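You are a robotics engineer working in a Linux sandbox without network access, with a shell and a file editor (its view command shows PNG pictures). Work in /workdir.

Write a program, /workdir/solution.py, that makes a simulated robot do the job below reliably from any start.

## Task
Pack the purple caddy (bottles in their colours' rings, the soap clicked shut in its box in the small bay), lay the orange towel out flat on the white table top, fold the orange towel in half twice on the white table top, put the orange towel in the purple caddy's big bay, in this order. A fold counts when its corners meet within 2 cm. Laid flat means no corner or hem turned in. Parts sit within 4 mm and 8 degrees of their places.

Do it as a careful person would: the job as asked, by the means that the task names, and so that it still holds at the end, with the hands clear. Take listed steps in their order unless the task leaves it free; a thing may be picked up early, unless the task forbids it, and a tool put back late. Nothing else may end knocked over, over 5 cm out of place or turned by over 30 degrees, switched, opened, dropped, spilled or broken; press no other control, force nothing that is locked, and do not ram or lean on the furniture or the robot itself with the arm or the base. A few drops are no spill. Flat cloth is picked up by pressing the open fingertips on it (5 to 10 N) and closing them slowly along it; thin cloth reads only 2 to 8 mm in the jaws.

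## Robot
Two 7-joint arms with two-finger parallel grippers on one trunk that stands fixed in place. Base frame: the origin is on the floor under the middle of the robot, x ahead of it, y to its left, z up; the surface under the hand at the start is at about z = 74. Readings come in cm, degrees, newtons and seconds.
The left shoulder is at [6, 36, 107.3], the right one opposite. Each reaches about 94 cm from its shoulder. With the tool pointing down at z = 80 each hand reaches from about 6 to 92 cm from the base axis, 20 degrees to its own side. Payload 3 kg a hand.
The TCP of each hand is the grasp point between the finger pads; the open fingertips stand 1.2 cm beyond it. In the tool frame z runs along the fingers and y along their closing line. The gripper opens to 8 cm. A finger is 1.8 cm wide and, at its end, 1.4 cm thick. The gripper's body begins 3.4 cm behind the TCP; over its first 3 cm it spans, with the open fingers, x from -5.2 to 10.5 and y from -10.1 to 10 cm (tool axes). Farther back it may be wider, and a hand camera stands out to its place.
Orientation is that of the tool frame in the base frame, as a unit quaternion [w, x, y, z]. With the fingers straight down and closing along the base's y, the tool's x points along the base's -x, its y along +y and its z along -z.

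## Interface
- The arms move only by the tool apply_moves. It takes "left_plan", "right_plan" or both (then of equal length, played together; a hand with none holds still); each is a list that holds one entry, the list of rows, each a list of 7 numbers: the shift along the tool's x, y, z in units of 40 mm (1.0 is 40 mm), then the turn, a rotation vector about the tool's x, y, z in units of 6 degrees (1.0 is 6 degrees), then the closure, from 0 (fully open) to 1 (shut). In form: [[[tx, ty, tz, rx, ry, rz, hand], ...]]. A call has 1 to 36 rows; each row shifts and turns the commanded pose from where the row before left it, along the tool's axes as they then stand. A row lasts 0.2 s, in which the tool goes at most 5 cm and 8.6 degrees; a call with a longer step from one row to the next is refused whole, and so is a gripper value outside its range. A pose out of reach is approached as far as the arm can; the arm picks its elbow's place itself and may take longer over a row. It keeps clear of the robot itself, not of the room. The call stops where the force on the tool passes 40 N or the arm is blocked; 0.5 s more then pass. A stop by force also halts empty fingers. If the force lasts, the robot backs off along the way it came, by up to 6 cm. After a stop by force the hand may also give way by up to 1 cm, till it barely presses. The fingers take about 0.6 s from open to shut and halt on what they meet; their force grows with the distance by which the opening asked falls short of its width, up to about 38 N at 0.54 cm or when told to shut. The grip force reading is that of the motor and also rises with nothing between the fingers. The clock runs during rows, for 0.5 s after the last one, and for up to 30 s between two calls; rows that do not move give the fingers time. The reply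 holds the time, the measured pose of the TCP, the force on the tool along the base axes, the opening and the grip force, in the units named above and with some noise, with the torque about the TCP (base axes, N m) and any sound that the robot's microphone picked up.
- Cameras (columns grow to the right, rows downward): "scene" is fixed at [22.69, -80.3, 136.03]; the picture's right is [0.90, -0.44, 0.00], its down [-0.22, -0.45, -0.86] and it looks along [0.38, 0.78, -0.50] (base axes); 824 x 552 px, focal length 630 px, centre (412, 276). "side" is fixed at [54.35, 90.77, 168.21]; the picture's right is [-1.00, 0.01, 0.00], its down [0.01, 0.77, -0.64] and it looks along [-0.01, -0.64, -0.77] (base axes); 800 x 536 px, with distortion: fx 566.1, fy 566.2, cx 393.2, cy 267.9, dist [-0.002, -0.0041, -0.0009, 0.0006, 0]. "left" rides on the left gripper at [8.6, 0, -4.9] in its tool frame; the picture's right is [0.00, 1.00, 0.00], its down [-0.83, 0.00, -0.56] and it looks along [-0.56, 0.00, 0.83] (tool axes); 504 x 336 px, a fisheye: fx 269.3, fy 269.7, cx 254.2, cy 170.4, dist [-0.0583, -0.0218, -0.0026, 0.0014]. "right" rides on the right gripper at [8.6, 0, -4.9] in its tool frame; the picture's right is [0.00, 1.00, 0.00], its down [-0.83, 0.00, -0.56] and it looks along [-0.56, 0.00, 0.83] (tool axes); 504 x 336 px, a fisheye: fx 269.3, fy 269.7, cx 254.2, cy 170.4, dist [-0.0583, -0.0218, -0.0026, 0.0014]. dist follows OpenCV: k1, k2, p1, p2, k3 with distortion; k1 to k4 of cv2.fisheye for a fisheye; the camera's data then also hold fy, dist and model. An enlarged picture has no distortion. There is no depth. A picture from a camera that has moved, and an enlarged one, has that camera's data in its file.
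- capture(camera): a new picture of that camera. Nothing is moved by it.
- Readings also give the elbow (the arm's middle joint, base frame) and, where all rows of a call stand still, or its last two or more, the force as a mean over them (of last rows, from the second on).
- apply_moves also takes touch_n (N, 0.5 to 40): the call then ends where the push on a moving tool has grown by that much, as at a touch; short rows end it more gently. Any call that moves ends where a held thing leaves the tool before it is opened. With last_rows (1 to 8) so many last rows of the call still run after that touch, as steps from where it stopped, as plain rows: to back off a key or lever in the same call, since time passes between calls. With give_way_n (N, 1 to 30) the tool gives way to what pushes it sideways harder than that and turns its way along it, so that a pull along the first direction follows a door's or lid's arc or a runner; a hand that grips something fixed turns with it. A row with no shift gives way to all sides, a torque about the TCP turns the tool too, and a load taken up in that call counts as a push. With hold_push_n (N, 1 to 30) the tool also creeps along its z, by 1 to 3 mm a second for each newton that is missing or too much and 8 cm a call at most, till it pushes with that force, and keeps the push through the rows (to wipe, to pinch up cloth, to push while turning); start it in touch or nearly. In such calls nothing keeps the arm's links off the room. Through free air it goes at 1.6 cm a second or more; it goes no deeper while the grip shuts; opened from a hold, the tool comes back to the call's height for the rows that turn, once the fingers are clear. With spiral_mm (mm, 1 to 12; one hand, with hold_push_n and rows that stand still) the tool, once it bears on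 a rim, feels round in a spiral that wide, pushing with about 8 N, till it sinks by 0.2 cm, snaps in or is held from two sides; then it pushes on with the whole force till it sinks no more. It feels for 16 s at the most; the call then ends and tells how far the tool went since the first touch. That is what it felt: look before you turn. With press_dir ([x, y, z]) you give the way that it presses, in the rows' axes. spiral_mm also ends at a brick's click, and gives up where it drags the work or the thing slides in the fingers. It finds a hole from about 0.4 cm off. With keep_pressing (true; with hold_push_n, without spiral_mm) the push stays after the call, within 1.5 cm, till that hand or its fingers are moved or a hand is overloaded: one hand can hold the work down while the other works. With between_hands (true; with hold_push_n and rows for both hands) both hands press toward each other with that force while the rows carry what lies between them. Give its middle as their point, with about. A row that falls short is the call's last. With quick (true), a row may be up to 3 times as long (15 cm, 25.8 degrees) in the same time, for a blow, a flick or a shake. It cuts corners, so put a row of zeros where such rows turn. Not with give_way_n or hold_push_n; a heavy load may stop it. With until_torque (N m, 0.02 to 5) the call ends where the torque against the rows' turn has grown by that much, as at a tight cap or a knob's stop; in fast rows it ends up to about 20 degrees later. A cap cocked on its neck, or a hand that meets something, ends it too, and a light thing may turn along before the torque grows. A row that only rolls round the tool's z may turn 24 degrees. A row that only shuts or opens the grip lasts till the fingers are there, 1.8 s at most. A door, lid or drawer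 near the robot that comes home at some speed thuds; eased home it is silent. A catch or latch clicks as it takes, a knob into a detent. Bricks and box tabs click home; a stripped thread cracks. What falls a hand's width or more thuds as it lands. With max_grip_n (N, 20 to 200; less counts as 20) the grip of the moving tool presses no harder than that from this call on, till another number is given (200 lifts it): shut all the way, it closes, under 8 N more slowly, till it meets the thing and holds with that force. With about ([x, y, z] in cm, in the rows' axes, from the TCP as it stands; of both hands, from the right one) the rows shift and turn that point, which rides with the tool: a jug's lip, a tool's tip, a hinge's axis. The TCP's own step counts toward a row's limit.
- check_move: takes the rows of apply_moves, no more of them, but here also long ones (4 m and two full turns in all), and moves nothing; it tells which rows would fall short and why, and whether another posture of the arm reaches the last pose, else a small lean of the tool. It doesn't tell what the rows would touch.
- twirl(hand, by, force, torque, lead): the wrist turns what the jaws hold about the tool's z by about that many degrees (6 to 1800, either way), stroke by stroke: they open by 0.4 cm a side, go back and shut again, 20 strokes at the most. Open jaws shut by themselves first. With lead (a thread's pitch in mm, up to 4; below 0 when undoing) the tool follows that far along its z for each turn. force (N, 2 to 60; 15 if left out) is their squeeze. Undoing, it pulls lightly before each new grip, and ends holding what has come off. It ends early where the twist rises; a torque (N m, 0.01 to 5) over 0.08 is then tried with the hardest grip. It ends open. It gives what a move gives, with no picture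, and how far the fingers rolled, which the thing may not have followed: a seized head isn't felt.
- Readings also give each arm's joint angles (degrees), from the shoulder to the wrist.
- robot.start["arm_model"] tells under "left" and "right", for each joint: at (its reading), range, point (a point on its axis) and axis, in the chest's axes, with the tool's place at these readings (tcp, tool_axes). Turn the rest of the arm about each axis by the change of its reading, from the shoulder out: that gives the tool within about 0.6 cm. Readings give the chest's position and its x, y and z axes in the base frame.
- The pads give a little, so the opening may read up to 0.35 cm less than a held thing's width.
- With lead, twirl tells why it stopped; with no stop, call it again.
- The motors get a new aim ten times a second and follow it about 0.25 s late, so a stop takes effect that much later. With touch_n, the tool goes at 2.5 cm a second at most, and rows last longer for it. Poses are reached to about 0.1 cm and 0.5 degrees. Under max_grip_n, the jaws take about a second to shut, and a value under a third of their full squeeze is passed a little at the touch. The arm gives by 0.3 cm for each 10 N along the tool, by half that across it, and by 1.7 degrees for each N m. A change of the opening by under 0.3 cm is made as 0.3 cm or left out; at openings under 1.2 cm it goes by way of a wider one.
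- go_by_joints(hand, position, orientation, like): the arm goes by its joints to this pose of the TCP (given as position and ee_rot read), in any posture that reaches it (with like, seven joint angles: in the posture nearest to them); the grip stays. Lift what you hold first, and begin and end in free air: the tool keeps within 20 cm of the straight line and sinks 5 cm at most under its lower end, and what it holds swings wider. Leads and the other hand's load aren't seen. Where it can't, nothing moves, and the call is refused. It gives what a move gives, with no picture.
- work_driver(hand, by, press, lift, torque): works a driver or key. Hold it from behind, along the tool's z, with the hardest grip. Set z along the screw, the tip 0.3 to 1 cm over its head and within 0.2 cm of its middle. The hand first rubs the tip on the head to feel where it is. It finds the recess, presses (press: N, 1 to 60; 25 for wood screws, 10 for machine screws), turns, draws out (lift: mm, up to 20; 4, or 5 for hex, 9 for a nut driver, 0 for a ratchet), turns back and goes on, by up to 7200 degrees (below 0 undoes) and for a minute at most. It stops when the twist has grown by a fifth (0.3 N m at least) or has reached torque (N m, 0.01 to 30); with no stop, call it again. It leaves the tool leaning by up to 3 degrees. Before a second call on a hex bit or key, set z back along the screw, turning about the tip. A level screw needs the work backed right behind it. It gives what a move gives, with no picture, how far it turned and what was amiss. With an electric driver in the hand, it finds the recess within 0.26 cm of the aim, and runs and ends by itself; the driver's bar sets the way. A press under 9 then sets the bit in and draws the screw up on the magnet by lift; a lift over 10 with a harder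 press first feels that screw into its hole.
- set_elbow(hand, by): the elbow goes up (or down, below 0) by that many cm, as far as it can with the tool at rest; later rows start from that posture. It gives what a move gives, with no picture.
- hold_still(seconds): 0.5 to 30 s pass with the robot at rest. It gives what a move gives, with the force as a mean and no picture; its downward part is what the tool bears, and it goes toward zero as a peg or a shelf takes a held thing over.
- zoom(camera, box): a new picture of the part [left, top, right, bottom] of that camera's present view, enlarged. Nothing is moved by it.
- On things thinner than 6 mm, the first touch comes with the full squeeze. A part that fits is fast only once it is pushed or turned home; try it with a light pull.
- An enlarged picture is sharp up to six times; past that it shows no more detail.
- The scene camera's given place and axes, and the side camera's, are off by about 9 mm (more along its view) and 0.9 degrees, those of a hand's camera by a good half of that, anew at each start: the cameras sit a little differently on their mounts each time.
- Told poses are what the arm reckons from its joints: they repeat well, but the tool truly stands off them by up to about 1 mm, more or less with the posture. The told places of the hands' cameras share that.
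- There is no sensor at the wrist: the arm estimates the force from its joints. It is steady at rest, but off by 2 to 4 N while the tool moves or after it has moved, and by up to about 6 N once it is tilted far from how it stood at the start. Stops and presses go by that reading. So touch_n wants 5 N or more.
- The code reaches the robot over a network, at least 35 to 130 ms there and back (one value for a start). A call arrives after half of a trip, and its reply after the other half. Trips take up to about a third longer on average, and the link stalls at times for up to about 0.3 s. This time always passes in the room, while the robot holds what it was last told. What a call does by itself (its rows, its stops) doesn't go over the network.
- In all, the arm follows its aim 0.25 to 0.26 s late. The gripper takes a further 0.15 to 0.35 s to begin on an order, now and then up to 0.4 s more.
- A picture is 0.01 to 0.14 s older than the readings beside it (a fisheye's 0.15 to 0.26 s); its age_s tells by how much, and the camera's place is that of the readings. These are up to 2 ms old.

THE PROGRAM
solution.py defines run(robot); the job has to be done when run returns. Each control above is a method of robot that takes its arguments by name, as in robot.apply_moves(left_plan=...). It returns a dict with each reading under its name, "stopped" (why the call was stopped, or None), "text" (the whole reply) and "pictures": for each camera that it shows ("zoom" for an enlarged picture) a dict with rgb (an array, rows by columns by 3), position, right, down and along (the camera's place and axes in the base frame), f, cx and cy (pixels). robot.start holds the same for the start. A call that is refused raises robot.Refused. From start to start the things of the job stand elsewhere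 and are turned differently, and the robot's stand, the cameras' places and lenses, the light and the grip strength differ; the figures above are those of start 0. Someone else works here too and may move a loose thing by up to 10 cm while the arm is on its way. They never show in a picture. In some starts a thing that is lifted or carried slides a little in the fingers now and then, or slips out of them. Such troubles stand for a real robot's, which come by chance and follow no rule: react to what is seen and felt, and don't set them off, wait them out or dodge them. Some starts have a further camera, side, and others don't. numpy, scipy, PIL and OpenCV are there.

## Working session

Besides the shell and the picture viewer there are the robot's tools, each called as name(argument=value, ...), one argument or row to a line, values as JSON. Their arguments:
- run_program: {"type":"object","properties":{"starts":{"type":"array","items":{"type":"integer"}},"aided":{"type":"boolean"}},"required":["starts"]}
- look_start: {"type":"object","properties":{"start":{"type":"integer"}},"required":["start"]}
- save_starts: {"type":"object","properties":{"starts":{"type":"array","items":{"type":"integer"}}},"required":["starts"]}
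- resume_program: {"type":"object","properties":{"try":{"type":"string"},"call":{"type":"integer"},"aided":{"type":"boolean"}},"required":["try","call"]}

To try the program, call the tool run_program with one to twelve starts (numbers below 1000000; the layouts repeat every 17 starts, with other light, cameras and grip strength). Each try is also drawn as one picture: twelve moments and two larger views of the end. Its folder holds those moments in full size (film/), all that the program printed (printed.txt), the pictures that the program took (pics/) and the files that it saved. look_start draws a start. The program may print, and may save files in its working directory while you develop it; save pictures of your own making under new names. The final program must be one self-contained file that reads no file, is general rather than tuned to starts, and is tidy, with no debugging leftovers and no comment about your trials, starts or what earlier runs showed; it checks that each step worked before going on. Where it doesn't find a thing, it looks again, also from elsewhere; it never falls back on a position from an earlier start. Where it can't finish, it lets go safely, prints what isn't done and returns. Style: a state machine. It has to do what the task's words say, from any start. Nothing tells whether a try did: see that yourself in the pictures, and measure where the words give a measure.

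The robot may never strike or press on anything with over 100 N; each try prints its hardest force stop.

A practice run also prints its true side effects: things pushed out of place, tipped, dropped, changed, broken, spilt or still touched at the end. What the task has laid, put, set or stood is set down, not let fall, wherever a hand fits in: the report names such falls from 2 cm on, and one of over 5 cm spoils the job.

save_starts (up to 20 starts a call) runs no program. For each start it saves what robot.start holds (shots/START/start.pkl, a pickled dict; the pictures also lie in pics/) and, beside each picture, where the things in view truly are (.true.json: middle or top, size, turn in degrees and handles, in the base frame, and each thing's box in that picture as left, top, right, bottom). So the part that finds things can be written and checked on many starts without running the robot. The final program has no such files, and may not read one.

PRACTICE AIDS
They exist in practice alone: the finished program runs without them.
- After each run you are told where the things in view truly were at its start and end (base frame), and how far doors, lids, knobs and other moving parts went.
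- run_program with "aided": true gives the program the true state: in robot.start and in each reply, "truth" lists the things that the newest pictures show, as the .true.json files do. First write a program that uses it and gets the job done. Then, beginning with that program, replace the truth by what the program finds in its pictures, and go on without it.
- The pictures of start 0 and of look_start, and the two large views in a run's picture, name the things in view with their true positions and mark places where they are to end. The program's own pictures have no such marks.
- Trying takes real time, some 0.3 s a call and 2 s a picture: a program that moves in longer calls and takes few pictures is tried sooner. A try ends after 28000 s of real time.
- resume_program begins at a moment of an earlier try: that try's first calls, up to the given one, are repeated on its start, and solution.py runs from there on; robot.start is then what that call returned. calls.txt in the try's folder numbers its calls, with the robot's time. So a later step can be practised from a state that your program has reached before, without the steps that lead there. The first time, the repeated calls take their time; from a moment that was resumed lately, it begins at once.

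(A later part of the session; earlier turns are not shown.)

View /tmp/m.png

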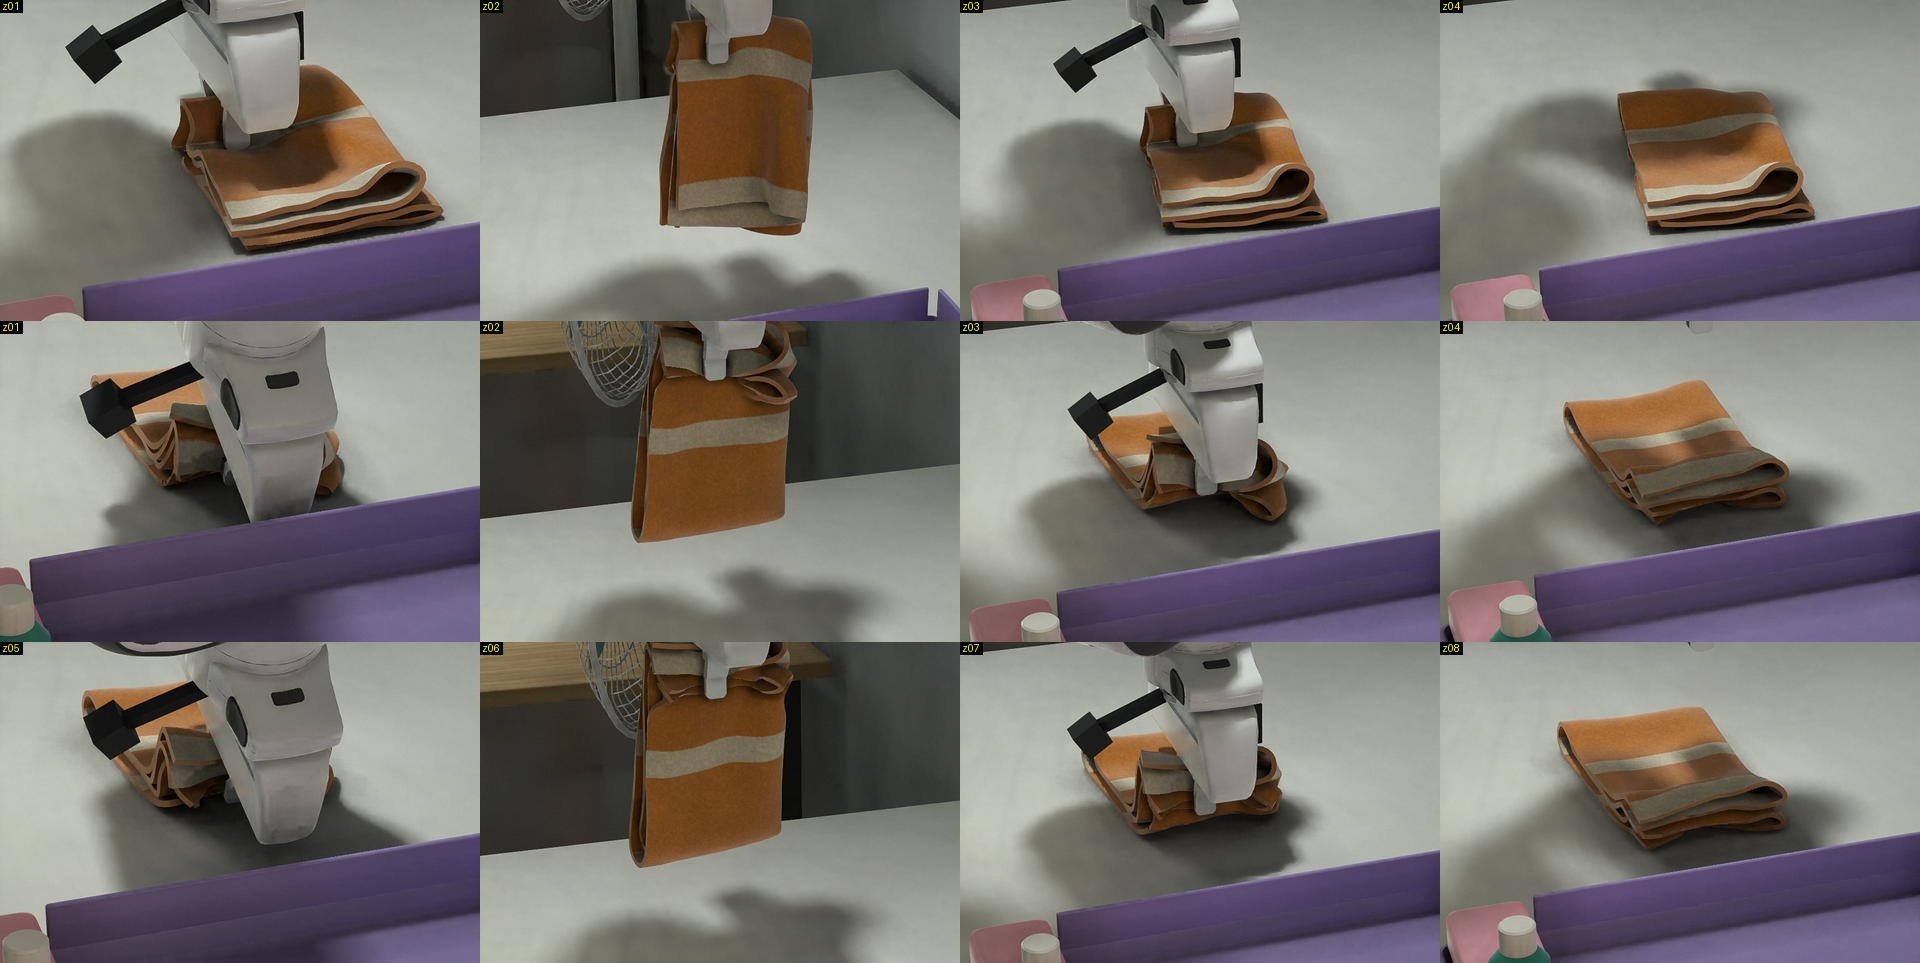

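```bash
cd /workdir && grep -n "caddy\|PACKED" runs/118_start95/log.txt | cut -c1-200; sed -n '/STATE PACK_SOAP/,/Traceback/p' runs/118_start100/log.txt | head -40 | cut -c1-220; grep -B1 -A1 "TypeError" runs/118_start100/log.txt | head; grep -A24 Traceback runs/118_start100/log.txt | sed -n 12,26p
```

```text
2:[   8]   caddy [47.31, -49.79, 74.0] -0.65 rings 0.13
3:[   8]   caddy [47.31, -49.79, 74.0] -0.65 rings 0.69
4:[   8]   caddy [47.31, -49.79, 74.0] 179.35 rings 0.0
5:[   8]   caddy [47.31, -49.79, 74.0] 179.35 rings 0.0
20:[  94]    error caddy by ring [-0.21, -0.01, 0.0] yaw -0.16 true tilt 0 at [48.0, -50.0, 76.9]
34:[ 132]    error caddy by ring [0.14, -0.21, 0.0] yaw -0.16 true tilt 0 at [48.0, -50.0, 76.9]
81:[ 263] PACKED
[ 121] STATE PACK_SOAP 157.1
[ 121] take soap left score 5.36 [67.05, 23.55, 77.25] -18.54 [0.0, 0.0] -> [51.25, 28.76, 78.45] -12.18 [0.0, 0.0]
[ 131]    follow soap whole 1.0 misfit 0.03 moved [-0.02, -0.05, 0.0]
[ 131]    error soap before the grip [0.03, 0.1, 0.0] yaw -0.33 true tilt 0 at [67.0, 23.4, 75.7]
[ 134] gripped 180.3 l [67.1, 23.48, 77.3] F[-1.4, 1.1, 1.5] w3.56 J[-12, 43, 24, 108, -29, 35, 11]  None
[ 134]    carry 10 height 5.41
[ 136] SETBACK Setback('the left hand did not get to [54.2 28.1 82.6]: stopped in row 12 (left hand): the held thing left the tool; the commanded pose is now the measured one') 183.3 l [54.0, 27.89, 82.76] F[-0.4, -0.3, 
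[ 136] STATE REVIEW_TABLE 183.3
[ 153]    refit caddy 4 0.06 [-0.06, -0.02, 0.0]
[ 153]    shown soap box [0.0, 0.0, 0.0, 0.0]
[ 154]    refit soap box 4 0.06 [-0.37, 0.13, 0.0]
[ 154]    refit lid 4 0.04 [-0.1, 0.06, 0.0]
[ 154]    shown soap [0.0, 0.0, 0.0, 0.0]
[ 154]    refit soap 4 0.15 [3.87, -1.63, 0.0]
[ 174]    free fit soap [57.84, 25.77, 77.25] [0.56, -0.07, 0.83] 0.05
[ 174] STATE PACK_SOAP 244.2
[ 174] SETBACK TypeError("'NoneType' object is not subscriptable") 244.2 l [57.7, 24.31, 94.97] F[-1.5, 0.1, 1.9] w7.99 J[22, 6, -9, 130, 2, 43, -168] r [18.3, -70.18, 110.05] F[-1.4, -0.2, 0.1] w7.97 J[-75, -35, 4, 147,
[ 174] SETBACK Traceback (most recent call last):
[ 208] STATE PACK_SOAP 302.9
[ 208] SETBACK TypeError("'NoneType' object is not subscriptable") 302.9 l [57.61, 24.43, 94.93] F[-1.0, 1.3, 0.6] w7.99 J[-2, 7, 15, 130, -2, 44, -165] r [18.04, -70.07, 110.01] F[-1.4, 0.6, 1.5] w7.97 J[-24, -46, -39, 
[ 208] SETBACK Traceback (most recent call last):
[ 242] STATE PACK_SOAP 356.4
[ 242] SETBACK TypeError("'NoneType' object is not subscriptable") 356.4 l [57.65, 24.57, 94.94] F[-1.0, 1.1, 1.7] w7.99 J[-36, 10, 49, 130, -10, 44, -160] r [18.12, -70.08, 110.01] F[-0.7, 0.0, 0.4] w7.97 J[-26, -44, -3
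[ 242] SETBACK Traceback (most recent call last):
[ 278] STATE PACK_SOAP 415.8
[ 278] SETBACK TypeError("'NoneType' object is not subscriptable") 415.8 l [58.34, 24.83, 94.95] F[-0.8, 0.6, 1.9] w7.99 J[-1, 7, 14, 129, -2, 44, -165] r [18.17, -70.09, 110.02] F[-1.4, 0.3, 0.4] w7.97 J[-30, -43, -35, 
[ 278] SETBACK Traceback (most recent call last):
[ 311] STATE PACK_SOAP 470.2
[ 311] SETBACK TypeError("'NoneType' object is not subscriptable") 470.2 l [58.25, 24.78, 94.95] F[-0.4, 1.7, 0.7] w7.99 J[-32, 10, 44, 129, -10, 45, -160] r [18.31, -70.04, 110.06] F[-0.6, 0.2, 0.7] w7.97 J[-33, -41, -3
[ 311] SETBACK Traceback (most recent call last):
[ 384] STATE PACK_SOAP 530.0
[ 384] SETBACK TypeError("'NoneType' object is not subscriptable") 530.0 l [58.27, 24.7, 95.0] F[-1.4, 0.4, 1.7] w7.99 J[-2, 7, 14, 129, -3, 44, -165] r [18.28, -70.17, 110.07] F[-0.4, 0.0, 1.1] w7.97 J[-36, -40, -29, 14
[ 384] SETBACK Traceback (most recent call last):
[ 426] STATE PACK_SOAP 583.2
[ 426] SETBACK TypeError("'NoneType' object is not subscriptable") 583.2 l [58.26, 24.66, 94.93] F[-1.7, 1.1, 1.6] w7.99 J[-32, 10, 44, 129, -10, 44, -160] r [18.35, -70.19, 110.11] F[-1.2, 1.3, 0.6] w7.97 J[-39, -39, -2
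[ 426] SETBACK Traceback (most recent call last):
[ 464] STATE PACK_SOAP 642.0
[ 464] SETBACK TypeError("'NoneType' object is not subscriptable") 642.0 l [58.31, 24.74, 94.94] F[-1.7, 0.5, 2.0] w7.99 J[-1, 8, 14, 129, -2, 44, -165] r [18.42, -70.22, 110.11] F[-0.4, -0.4, 0.5] w7.97 J[-42, -38, -25,
[ 464] SETBACK Traceback (most recent call last):
[ 499] STATE PACK_SOAP 695.5
[ 174] STATE PACK_SOAP 244.2
[ 174] SETBACK TypeError("'NoneType' object is not subscriptable") 244.2 l [57.7, 24.31, 94.97] F[-1.5, 0.1, 1.9] w7.99 J[22, 6, -9, 130, 2, 43, -168] r [18.3, -70.18, 110.05] F[-1.4, -0.2, 0.1] w7.97 J[-75, -35, 4, 147, 2, 67, -42]  None
[ 174] SETBACK Traceback (most recent call last):
--
                  ~~~~^^^^^^
TypeError: 'NoneType' object is not subscriptable

--
[ 208] STATE PACK_SOAP 302.9
[ 208] SETBACK TypeError("'NoneType' object is not subscriptable") 302.9 l [57.61, 24.43, 94.93] F[-1.0, 1.3, 0.6] w7.99 J[-2, 7, 15, 130, -2, 44, -165] r [18.04, -70.07, 110.01] F[-1.4, 0.6, 1.5] w7.97 J[-24, -46, -39, 146, -28, 75, -15]  None
  File "solution.py", line 1051, in take
    plan = plan_for(thing)
  File "solution.py", line 1371, in plan_for
    plan = world.transfer(thing, world.goal(thing))
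  File "solution.py", line 933, in transfer
    return self.righting(thing)
           ~~~~~~~~~~~~~^^^^^^^
  File "solution.py", line 965, in righting
    return next((way for way in ways if way is not None and way.score > 0.5), None)
  File "solution.py", line 965, in <genexpr>
    return next((way for way in ways if way is not None and way.score > 0.5), None)
                                ^^^^
  File "solution.py", line 964, in <genexpr>
    ways = (best_transfer(thing, stop, obstacles, obstacles, pitches) for stop, pitches in stops)
--
```

```bash
cd /workdir && cat dev/packing.py dev/hands.py dev/plan.py
```

```text
# ------------------------------------------------------------------ packing

# The lid fits too closely to be set straight down. It goes on corner first and draws the box into line as it levels.
# Each stage: where that corner is, along, across and above its seat, and how much higher the next corners are.
LID_CORNER = np.array([4.1, 2.5, 0.0])
LID_STAGES = ((0.3, 0.3, 1.3, 1.0), (0.3, 0.3, 0.0, 1.0), (0.3, 0.3, 0.0, 1.0), (0.05, 0.05, 0.0, 0.95), (0.0, 0.0, 0.05, 0.6),
              (-0.4, 0.0, 0.05, 0.55), (-0.4, -0.4, 0.05, 0.55), (-0.6, -0.4, 0.05, 0.45), (-0.6, -0.7, 0.05, 0.4),
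              (-0.8, -0.7, 0.05, 0.3), (-0.8, -0.95, 0.05, 0.2), (-0.9, -1.05, 0.1, 0.0))


class Packing:
    """The steps that fill the caddy."""

    def __init__(self, rig, world, hands):
        self.rig, self.world, self.hands = rig, world, hands
        self.lid_turn = 0.0           # which corner of the lid goes first

    def plan_for(self, thing):
        world = self.world
        plan = world.transfer(thing, world.goal(thing))
        if plan is None:
            box_blocked = thing.name in (SOAP.name, LID.name) and world.can_take(thing)
            self.hands.drag(world.loose[BOX.name] if box_blocked else thing)
            raise Setback(f"there was no room to move the {thing.name}")
        return plan

    def fetch(self, name):
        """Gets a loose thing into a hand that can put it in its place, by way of stops on the table where needed.
        Returns that hand and its pose at the place."""
        world, hands = self.world, self.hands
        for _ in range(5):
            plan = hands.take(name, self.plan_for)
            if norm(plan.goal.p - world.goal(plan.goal).p) < 0.1:
                return plan.hand, plan.put
            hands.lower(plan.hand, plan.put, 6.0)
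            world.loose[name] = hands.release(plan.hand)
        raise Setback(f"the {name} does not get nearer to its place")

    def lookouts(self, hand, pose, lead):
        """Poses beside this one from which the load's place shows; first those within reach, over the table and over low ground."""
        world, load = self.world, self.hands.loads[hand]
        ahead, aside = (at(unit(pose.R[:2, k]), 0.0) for k in (0, 1))
        shifts = [-lead * ahead] + [side * (load.thing.size[1] + 2.0) * aside - 0.5 * lead * ahead for side in (-1, 1)]
        obstacles = world.obstacles()

        def drawbacks(hover):
            inside = min((hover.p[:2] - world.low).min(), (world.high - hover.p[:2]).min())
            return (reach_margin(hand, hover.raised(5.0)) < 0.5, inside < 4.5,
                    max(obstacles.ground(load.at(hover).hull, 1.5).max(), TABLE_Z + 5.0))
        return sorted((pose.moved(shift) for shift in shifts), key=drawbacks)

    def sight_place(self, hand, pose, lead, find):
        """Hovers beside the load's place and has `find` note where that is now; returns the pose there."""
        hands, load = self.hands, self.hands.loads[hand]
        for choice, margin in ((0, 1.8), (1, 1.8), (0, 6.0)):
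            hands.carry(hand, self.lookouts(hand, pose, lead)[choice], margin)
            before = self.world.goal(load.thing)
            if find(self.rig.look(hand), load.at(self.rig.pose(hand))):
                goal = self.world.goal(load.thing)
                pose = load.pose_for(goal, pose)
                if norm(goal.p - before.p) < 1.0:
                    return pose
        raise Setback(f"the place for the {load.thing.name} is not where it was")

    def find_ring(self, view, bottle):
        world = self.world
        top = world.goal(bottle).p + UP * RING_HEIGHT
        found, shown = ring_at(view, bottle.colour, top, 1.0)
        log('   ring', found - top, shown)  # DBG
        if shown > 0.4:
            world.caddy = world.caddy.nudged(np.r_[found - top, np.zeros(3)])
            report(self.rig, world.caddy, 'by ring')  # DBG
        return shown > 0.4

    def find_box(self, view, load=None):
        found = self.world.follow(view, BOX.name, 12.0, load)
        report(self.rig, found, 'as target')  # DBG
        return found is not None

    def insert(self, hand, pose, lift=0.0):
        """Lowers the load into its place and lets go of it there."""
        name = self.hands.loads[hand].thing.name
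        high = self.hands.lower(hand, pose)
        log('   stays high by', high)  # DBG
        if high > 1.4:
            raise Setback(f"the {name} does not go into its place")
        self.rig.go({hand: self.rig.aim[hand].raised(lift)})
        self.world.loose[name] = self.hands.release(hand)

    def confirm(self, thing, view, tolerance):
        if self.world.off_place(thing, [view]) > tolerance:
            raise Setback(f"the {thing.name} is not in its place")

    def arrived(self, name):
        thing = self.world.loose[name]
        return thing.R[2, 2] > 0.99 and norm(thing.p - self.world.goal(thing).p) < 0.7

    def bottle(self, bottle):
        world = self.world
        if not self.arrived(bottle.name):
            hand, pose = self.fetch(bottle.name)
            self.insert(hand, self.sight_place(hand, pose, 4.8, self.find_ring))
            self.confirm(bottle, self.rig.look(hand), 1.3)
        del world.loose[bottle.name]
        world.packed[bottle.name] = bottle

    def soap(self):
        world = self.world
        if not self.arrived(SOAP.name):
            hand, pose = self.fetch(SOAP.name)
            self.insert(hand, self.sight_place(hand, pose, 3.0, self.find_box), 0.15)
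            view = self.rig.look(hand)
            self.find_box(view)
            self.confirm(SOAP, view, 0.8)
        del world.loose[SOAP.name]
        world.loose[BOX.name] = replace(world.loose[BOX.name], cap=FILLED_BOX.cap)

    def lid(self):
        rig, world, hands = self.rig, self.world, self.hands
        hand, pose = self.fetch(LID.name)
        pose = self.sight_place(hand, pose, 3.0, self.find_box)
        hands.carry(hand, pose)
        self.lid_turn += 180.0
        seat, load = world.goal(LID).nudged(np.r_[np.zeros(5), self.lid_turn]), hands.loads[hand]
        path = []
        for *shift, rise in LID_STAGES:
            R = seat.R @ turn(np.degrees([-rise / 2 / LID_CORNER[1], rise / 2 / LID_CORNER[0], 0.0]))
            path.append(load.pose_for(replace(seat, p=seat.place(LID_CORNER + shift) - R @ LID_CORNER, R=R), pose))
        rig.go({hand: path[0]})
        rig.settle(hand, path[0])
        rig.sounds = ""
        stopped = rig.move({hand: path[1:]}, 0.17, touch_n=16.0) or not rig.move({hand: rig.aim[hand].raised(-0.9)}, 0.2, touch_n=6.0)
        high = rig.pose(hand).p[2] - pose.p[2]
        st(rig, f'hooked, high {high:.2f}', [hand])  # DBG
        hands.check_grip(hand, LID.size[1], LID.name)
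        seated = not stopped and abs(high) < 0.22
        if not seated and not rig.heard_click():
            raise Setback("the lid does not go down on the box")
        del world.loose[BOX.name]
        hands.loads[hand] = Load.of(SHUT_BOX.standing(at(seat.p, TABLE_Z), seat.yaw), pose)
        if not seated:                # it has snapped on at a slant, and the box hangs on it
            hands.lower(hand, pose)
        world.loose[BOX.name] = hands.release(hand).on_table()

    def click(self):
        """Presses on the lid till it is heard to snap."""
        rig, world, hands = self.rig, self.world, self.hands
        for force in (26.0, 35.0):
            box = world.loose[BOX.name]
            hand, top = hands.poke(box)
            if world.follow(rig.look(hand), BOX.name, 12.0) is None or norm(world.loose[BOX.name].p - box.p) > 1.0:
                raise Setback("the soap box is not where it was")
            rig.opening[hand] = 1.0
            rig.go({hand: [top.raised(4.0), top.raised(1.2)]}, 2.0)
            rig.move({hand: top.raised(-1.9)}, 0.2, touch_n=force)
            st(rig, 'pressed', [hand])  # DBG
            rig.go({hand: top.raised(6.0)})
            rig.opening[hand] = FULL_OPENING
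            if rig.heard_click():
                return
        raise Setback("the lid was not heard to click")

    def box(self):
        self.insert(*self.fetch(BOX.name))
        box = self.world.loose[BOX.name]
        self.world.loose[BOX.name] = replace(BOX_IN_BAY, p=box.p, R=box.R)

    def check(self, views, tolerance):
        """Notes which things sit in their places in the caddy, and the others as loose."""
        world = self.world
        offs = {bottle: world.off_place(bottle, views, 2) for bottle in BOTTLES}
        offs[BOX_IN_BAY] = world.off_place(BOX_IN_BAY, views)
        log('   true box', true_of(self.rig, BOX.name) and true_of(self.rig, BOX.name)['centre'], 'goal', world.goal(BOX).p)  # DBG
        for thing, off in offs.items():
            if off < tolerance:
                world.loose.pop(thing.name, None)
                world.packed[thing.name] = thing
            elif world.packed.pop(thing.name, None) is not None:
                world.loose[thing.name] = world.goal(thing)
        strays = [thing.name for thing, off in offs.items() if off > 1.5]
        if strays:
            raise Setback("not in its place in the caddy: " + ", ".join(strays))


# --------------------------------------------------------------- the hands

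GATE = {h: Pose(np.array([30.0, 48.0 * SIDE[h], 110.0]), 10.0 * SIDE[h]) for h in HANDS}
PARK = {h: Pose(np.array([18.0, 70.0 * SIDE[h], 110.0]), 30.0 * SIDE[h]) for h in HANDS}
FREE_Z = 93.0                 # an empty hand passes over everything at this height


class Hands:
    """Moves over the table, and taking and setting down rigid things."""

    def __init__(self, rig, world):
        self.rig, self.world = rig, world
        self.loads = {}               # hand: the thing that it holds

    def over_table(self, pose):
        """The nearest pose in which the hand can turn without passing the table's left edge."""
        return replace(pose, p=np.minimum(pose.p, [np.inf, self.world.high[1] - 9.0, np.inf]))

    def route(self, hand, goal):
        """Up, round and down to the goal."""
        start = self.rig.aim[hand]
        across = arc(hand, self.over_table(start), self.over_table(goal), 8)
        return [pose.at_height(max(pose.p[2], FREE_Z)) for pose in [start] + across + [goal]] + [goal]

    def travel(self, hand, goal):
        rig = self.rig
        if self.parked(hand):
            rig.go({hand: GATE[hand]})
        if abs(rig.arms[hand].posture(rig.aim[hand]) - rig.joints(hand)).max() > 60.0:
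            rig.go({hand: self.route(hand, self.home(hand))})
            rig.untwist(hand)
        rig.go({hand: self.route(hand, goal)})

    def home(self, hand):
        """A pose high over the table's near side in which the arm is at ease."""
        y = np.clip(self.rig.aim[hand].p[1], *sorted((SIDE[hand] * 5.0, SIDE[hand] * 45.0)))
        return Pose(np.array([45.0, min(y, self.world.high[1] - 18.0), 106.0]))

    def parked(self, hand):
        return norm(self.rig.aim[hand].p - PARK[hand].p) < 10.0

    def park(self, hand):
        if not self.parked(hand):
            self.travel(hand, GATE[hand])
            self.rig.go({hand: PARK[hand]})

    def take_turn(self, hand):
        self.park(OTHER[hand])

    def take(self, name, plan_for):
        """Grips the thing, following it if it has been moved; returns the transfer that it was taken for."""
        rig, world = self.rig, self.world
        for _ in range(5):
            thing = world.loose[name]
            plan = plan_for(thing)
            hand, load = plan.hand, Load.of(thing, plan.take)
            log('take', name, hand, 'score', plan.score, plan.take.p, plan.take.yaw, plan.take.lean, '->', plan.put.p, plan.put.yaw, plan.put.lean)  # DBG
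            self.take_turn(hand)
            rig.opening[hand] = FULL_OPENING
            self.travel(hand, plan.take.at_height(max(thing.hull[:, 2].max() + 6.5, 86.0)))
            found = world.follow(rig.look(hand), name, 12.0)
            report(rig, found, 'before the grip')  # DBG
            if found is None:
                raise Setback(f"the {name} is not where it was")
            in_place = norm(found.centre - thing.centre) < 1.0 and (thing.round or abs(wrap(found.yaw - thing.yaw, 180.0)) < 10.0)
            if in_place and self.grasp(hand, found, load.pose_for(found, plan.take)):
                self.loads[hand] = load
                del world.loose[name]
                return plan
            self.let_go(hand)
        raise Setback(f"the {name} does not let itself be taken")

    def grasp(self, hand, thing, pose):
        """Feels the open fingers down round the thing and shuts them; tells whether they hold it."""
        rig, width = self.rig, grip_width(thing, pose)
        rig.opening[hand] = width + PLAY_TO_TAKE
        rig.go({hand: pose.at_height(thing.hull[:, 2].max() + TIP + 1.0)})
        if rig.move({hand: pose}, 0.5, touch_n=8.0):
            st(rig, 'MISS met something', [hand])  # DBG
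            return False
        rig.settle(hand, pose)
        rig.grip({hand: 0.0})
        st(rig, 'gripped' if abs(rig.width(hand) - width) < 0.4 else 'MISS', [hand])  # DBG
        return abs(rig.width(hand) - width) < 0.4

    def check_grip(self, hand, width, name):
        if abs(self.rig.width(hand) - width) > 0.4:
            raise Setback(f"the jaws read {self.rig.width(hand):.1f} cm, not {width:.1f}, round the {name}")

    def carry(self, hand, goal, margin=1.8):
        """Lifts the load clear of all that is on its way and brings it to hover over the goal."""
        rig, load, width = self.rig, self.loads[hand], self.rig.width(hand)
        start, goal = rig.aim[hand], unwound(hand, goal)
        spin = goal.yaw - start.yaw
        ends = [self.over_table(pose) if abs(spin) > 15.0 else pose for pose in (start, goal)]
        way = self.world.low_way(hand, load.thing, ends[0].p[:2], ends[1].p[:2])
        shares = np.linspace(0.0, 1.0, max(len(way), 2 + int(abs(spin) / 7.0)))
        way = np.array([np.interp(shares, np.linspace(0.0, 1.0, len(way)), column) for column in way.T]).T
        poses = [start] + [replace(start.spun(s * spin), p=at(xy, start.p[2])) for s, xy in zip(shares, way)] + [goal]
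        poses = [start] + [a.toward(b, s) for a, b in zip(poses, poses[1:])
                           for s in np.linspace(0.0, 1.0, 2 + int(norm(b.p[:2] - a.p[:2]) / 3.0 + norm(b.lean - a.lean) / 8.0))[1:]]
        obstacles = self.world.obstacles()
        clouds = [np.vstack([hand_points(pose, width), load.at(pose).hull]) for pose in poses]
        height = margin + max(pose.p[2] + (obstacles.ground(cloud, 1.5) - cloud[:, 2]).max() for pose, cloud in zip(poses, clouds))
        log('   carry', len(poses), 'height', height - start.p[2])  # DBG
        rig.go({hand: [pose.at_height(height) for pose in poses]}, 2.5)
        self.check_grip(hand, width, load.thing.name)

    def lower(self, hand, pose, force=8.0, margin=1.8):
        """Carries the load over its place and feels it down; returns by how much it stayed too high."""
        rig, width = self.rig, self.rig.width(hand)
        self.carry(hand, pose, margin)
        rig.settle(hand, pose.at_height(rig.aim[hand].p[2]))
        for _ in range(3):
            rig.move({hand: rig.aim[hand].at_height(pose.p[2] - 0.4)}, 0.3, touch_n=force)
            st(rig, 'lowered', [hand])  # DBG
            if rig.pose(hand).p[2] - pose.p[2] < 0.9:
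                break
        self.check_grip(hand, width, self.loads[hand].thing.name)
        return rig.pose(hand).p[2] - pose.p[2]

    def release(self, hand):
        """Opens the fingers and draws them up; returns the thing where it was left."""
        rig = self.rig
        thing = self.loads.pop(hand).at(rig.pose(hand))
        rig.grip({hand: max(grip_width(thing, rig.pose(hand)), rig.width(hand)) + PLAY_TO_LEAVE})
        rig.go({hand: rig.aim[hand].at_height(max(thing.hull[:, 2].max() + 6.5, 86.0))}, 3.0)
        rig.opening[hand] = FULL_OPENING
        return thing

    def let_go(self, hand):
        """Sets down what the hand may still hold, on a free spot, and leaves the hand open and clear."""
        rig, world = self.rig, self.world
        if hand in self.loads:
            load = self.loads[hand]
            thing = load.at(rig.aim[hand])
            if rig.width(hand) > 1.5:
                spot = world.free_spots(thing, thing.centre)[0]
                pose = load.pose_for(thing.on_table(), rig.aim[hand]) if thing.R[2, 2] > 0.8 else rig.aim[hand]
                pose = pose.moved(at(spot - thing.centre, TABLE_Z - load.at(pose).hull[:, 2].min()))
                self.lower(hand, pose, 6.0, 3.0)
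            world.loose[thing.name] = self.release(hand)
        elif rig.aim[hand].p[2] < FREE_Z:
            rig.grip({hand: rig.width(hand) + 1.0})
            rig.go({hand: rig.aim[hand].at_height(FREE_Z)}, 3.0)
        rig.opening[hand] = FULL_OPENING

    def poke(self, thing):
        """Brings a hand over the thing; returns it and its pose with the fingertips on the thing's top."""
        obstacles, top = self.world.obstacles(thing.name), at(thing.centre, thing.hull[:, 2].max() + TIP)

        def ease(option):
            hand, pose = option
            room = min(reach_margin(hand, pose.raised(6.0)), obstacles.clearance(hand_points(pose, 1.0)), 1.5)
            return room - 0.5 * self.parked(hand) - 0.001 * abs(wrap(pose.yaw - self.rig.aim[hand].yaw))
        hand, pose = max(((hand, leaned_out(hand, top, thing.yaw + spin)) for hand in HANDS
                          for spin in np.arange(0.0, 360.0, 45.0)), key=lambda option: ease(option) - 0.1 * norm(option[1].lean))
        self.take_turn(hand)
        if norm(self.rig.aim[hand].p - pose.p) > 8.0 or abs(wrap(pose.yaw - self.rig.aim[hand].yaw)) > 10.0:
            self.travel(hand, pose.raised(6.0))
        return hand, pose

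    def drag(self, thing):
        """Draws a thing that is hemmed in toward free room, with the fingertips pressed on its top."""
        rig = self.rig
        pull = 5.0 * unit(at(self.world.free_spots(thing, (thing.centre + HANDY) / 2)[0] - thing.centre, 0.0))
        hand, pose = self.poke(thing)
        rig.opening[hand] = 1.0
        rig.go({hand: [pose.raised(5.0), pose.raised(2.0)]}, 1.0)
        if rig.move({hand: pose.raised(-2.0)}, 0.3, touch_n=6.0):
            rig.move({hand: [rig.aim[hand].raised(-0.1), rig.aim[hand].moved(pull - 0.1 * UP)]}, 0.4, touch_n=15.0)


# ---------------------------------------------------------------- planning

def lattice(*axes):
    return np.stack(np.meshgrid(*axes, indexing="ij"), axis=-1).reshape(-1, len(axes))


HAND_BODY = np.vstack([lattice([-3.4, 0.0, 3.4], np.linspace(-10.3, 10.3, 13), [-3.4]),
                       lattice(np.linspace(-5.4, 10.7, 10), [-2.0, 0.0, 2.0], [-3.4]),
                       lattice([-5.5, 0.0, 5.5], [-5.5, 0.0, 5.5], [-9.0, -15.0, -21.0, -27.0])])


def hand_points(pose, opening):
    """Points over the hand and the wrist."""
    fingers = [lattice([-0.9, 0.9], [side * (opening / 2 + y) for side in (-1, 1) for y in (0.0, thick)], [z])
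               for z, thick in ((TIP, FINGER), (-1.0, 2.0), (-3.0, 3.0))]
    return np.vstack([HAND_BODY] + fingers) @ pose.R.T + pose.p


class Obstacles:
    """Upright prisms round the given clouds of points, the table under them and the room to its left."""

    def __init__(self, clouds, left_edge):
        self.extents = np.array([(cloud[:, :2] @ BEARINGS).max(axis=0) for cloud in clouds])
        self.tops = np.array([cloud[:, 2].max() for cloud in clouds])
        self.left_edge = left_edge

    def beside(self, points):
        """How far each point is from each prism, as seen from above."""
        return ((points[:, :2] @ BEARINGS)[:, None] - self.extents).max(axis=2)

    def ground(self, points, radius):
        """The greatest height of anything within that radius of each point."""
        return np.where(self.beside(points) < radius, self.tops, TABLE_Z).max(axis=1)

    def clearance(self, points):
        gap = np.maximum(self.beside(points), points[:, 2:] - self.tops).min()
        return min(gap, points[:, 2].min() - TABLE_Z + 0.6, self.left_edge + 3.5 - points[:, 1].max())


PITCHES = (0.0, -10.0, 10.0, -20.0, 20.0, -30.0, 30.0, -40.0)
RIGHTING_PITCHES = (0.0, -20.0, 20.0, -40.0, -70.0, -80.0)
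PLAY_TO_TAKE, PLAY_TO_LEAVE = 1.7, 1.1       # how much wider than a thing the jaws are opened


def grip_width(thing, pose):
    """How wide the thing is between the fingers of a hand in this pose."""
    part = thing.cap if (pose.p - thing.p) @ thing.R[:, 2] > thing.size[2] else thing.body
    return np.ptp(part[:, 1])


def holds(hand, thing, pitch):
    """The poses of the tool round the thing that have this pitch against its axis."""
    point = thing.place(UP * (thing.hold if abs(pitch) < 45.0 else 6.0))
    for spin in np.arange(0.0, 360.0, 15.0 if thing.round else 180.0):
        R = thing.R @ turn_z(spin) @ turn([0.0, -pitch, 0.0]) @ FINGERS_DOWN
        inward = unit(R[:2, 2]) @ unit((SHOULDER[hand] - point)[:2])
        if abs(R[2, 1]) < 0.55 and R[2, 2] < (-0.1 if inward > 0.6 else -0.7):
            yield unwound(hand, Pose.of(point, R))


def best_hold(hand, thing, pitch, play, obstacles):
    """The best pose of the hand round the thing with that pitch and its score, which is below zero if there is none."""
    best = (-1.0, None)
    for pose in holds(hand, thing, pitch):
        reach = min(reach_margin(hand, pose), reach_margin(hand, pose.at_height(92.0)), 4.0)
        if reach > 0.0:
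            room = min(obstacles.clearance(hand_points(pose, grip_width(thing, pose) + play)) - 0.2, 1.5)
            score = min(reach, 9.0 * room) + 0.1 * (reach + room)
            score = max(score - 0.002 * abs(wrist_roll(hand, pose)[0]) - 5.0 * abs(pose.R[2, 1]), 0.01)
            if room > 0.0 and score > best[0]:
                best = (score, pose)
    return best


@dataclass(frozen=True)
class Transfer:
    """How one hand takes a thing and sets it down as `goal`."""
    hand: str
    take: Pose
    put: Pose
    goal: Thing
    score: float


def best_transfer(thing, goal, round_thing, round_goal, pitches=PITCHES):
    """The best way for one hand to bring the thing to its goal, or None."""
    options = []
    for hand in HANDS:
        for pitch in pitches:
            takes, take = best_hold(hand, thing, pitch, PLAY_TO_TAKE, round_thing)
            puts, put = best_hold(hand, goal, pitch, PLAY_TO_LEAVE, round_goal) if takes > 0 else (-1.0, None)
            if puts > 0:
                score = min(takes, puts) + 0.1 * (takes + puts) - 0.06 * min(norm(take.lean), norm(put.lean))
                options.append(Transfer(hand, take, put, goal, score))
    return max(options, key=lambda option: option.score, default=None)


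def arc(hand, start, end, count=6):
    """Poses from start to end that keep their distance from the shoulder."""
    start, end = unwound(hand, start), unwound(hand, end)
    spokes = [(pose.p - SHOULDER[hand])[:2] for pose in (start, end)]
    poses = []
    for s in np.linspace(0.0, 1.0, count + 1):
        pose = start.toward(end, s)
        spoke = direction(np.interp(s, [0, 1], [heading(v) for v in spokes])) * np.interp(s, [0, 1], [norm(v) for v in spokes])
        poses.append(replace(pose, p=at(SHOULDER[hand][:2] + spoke, pose.p[2])))
    return poses


def cheapest_way(places, tolls, start, end):
    """The smoothed way over a grid of places from start to end on which length and tolls come to the least."""
    steps = np.hypot(*np.mgrid[-1:2, -1:2])
    first, last = (np.unravel_index(np.linalg.norm(places - xy, axis=2).argmin(), tolls.shape) for xy in (start, end))
    left = np.full(tolls.shape, 1e6)
    for _ in range(2 * sum(tolls.shape)):
        left[last] = 0.0
        left = np.minimum(left, ndimage.grey_erosion(left, structure=-steps, mode="nearest") + tolls)
    left, cells = np.pad(left, 1, constant_values=1e6), [first]
    while cells[-1] != last:
        i, j = cells[-1]
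        ahead = np.where(steps > 0, left[i:i + 3, j:j + 3] + steps, np.inf)
        cells.append(tuple(np.add((i - 1, j - 1), np.unravel_index(ahead.argmin(), (3, 3)))))
    way = np.array([start] + [places[cell] for cell in cells[1:-1]] + [end])
    way[1:-1] = ndimage.gaussian_filter1d(way, 1.0, axis=0, mode="nearest")[1:-1]
    return way


@dataclass(frozen=True)
class Load:
    """A thing in a hand, kept in the tool's frame."""
    thing: Thing

    @staticmethod
    def of(thing, pose):
        return Load(replace(thing, p=pose.R.T @ (thing.p - pose.p), R=pose.R.T @ thing.R))

    def at(self, pose):
        return replace(self.thing, p=pose.R @ self.thing.p + pose.p, R=pose.R @ self.thing.R)

    def pose_for(self, goal, near):
        """The tool pose close to `near` in which the thing lies as the goal does, or as its like."""
        spin = heading(goal.R.T @ self.at(near).R[:, 0])
        R = goal.R @ turn_z(spin if goal.round else 180.0 * round(spin / 180.0)) @ self.thing.R.T
        return Pose.of(goal.p - R @ self.thing.p, R)
```

```bash
cd /workdir; ls; ls dev; wc -l dev/*.py; cat build.sh
```

```text
__pycache__
bay.py
build.sh
cy.sh
dev
dev_v1
dev_v2
dev_v3
dev_v4
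dev_v5
f2.py
fails.sh
fq.py
lib.py
mont.py
pics
runs
shots
solution.py
sp.sh
st.py
start0
summ.py
sw.sh
tips.py
tl.sh
tm.py
tz.py
variants.json
base0.py
cloth.py
core.py
dbg.py
hands.py
job.py
packing.py
plan.py
survey.py
things.py
towel.py
view.py
view_old.py
world.py
x_brush.py
x_close.py
x_cloth.py
x_cycle.py
x_fold.py
x_fold2.py
x_fold_hem.py
x_fold_mid.py
x_iron.py
x_lay.py
x_level.py
x_pack.py
x_run.py
x_run2.py
x_run3.py
x_run4.py
x_run5.py
x_scoop.py
x_setup.py
x_slide.py
x_stow.py
x_stow2.py
    53 dev/base0.py
   149 dev/cloth.py
   294 dev/core.py
    51 dev/dbg.py
   173 dev/hands.py
   206 dev/job.py
   184 dev/packing.py
   146 dev/plan.py
   182 dev/survey.py
   275 dev/things.py
   575 dev/towel.py
   148 dev/view.py
   111 dev/view_old.py
   131 dev/world.py
    21 dev/x_brush.py
    68 dev/x_close.py
   100 dev/x_cloth.py
    37 dev/x_cycle.py
    25 dev/x_fold.py
    48 dev/x_fold2.py
    31 dev/x_fold_hem.py
    25 dev/x_fold_mid.py
    45 dev/x_iron.py
    30 dev/x_lay.py
    78 dev/x_level.py
    60 dev/x_pack.py
    46 dev/x_run.py
    29 dev/x_run2.py
    11 dev/x_run3.py
    28 dev/x_run4.py
    11 dev/x_run5.py
    62 dev/x_scoop.py
    28 dev/x_setup.py
    21 dev/x_slide.py
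    41 dev/x_stow.py
    24 dev/x_stow2.py
  3547 total
#!/bin/bash
# usage: build.sh part...   (development build with logging)
cd /workdir; f=""; for p in "$@"; do f="$f dev/$p.py"; done
cat $f > solution.py && python3 -m py_compile solution.py && wc -l solution.py
```

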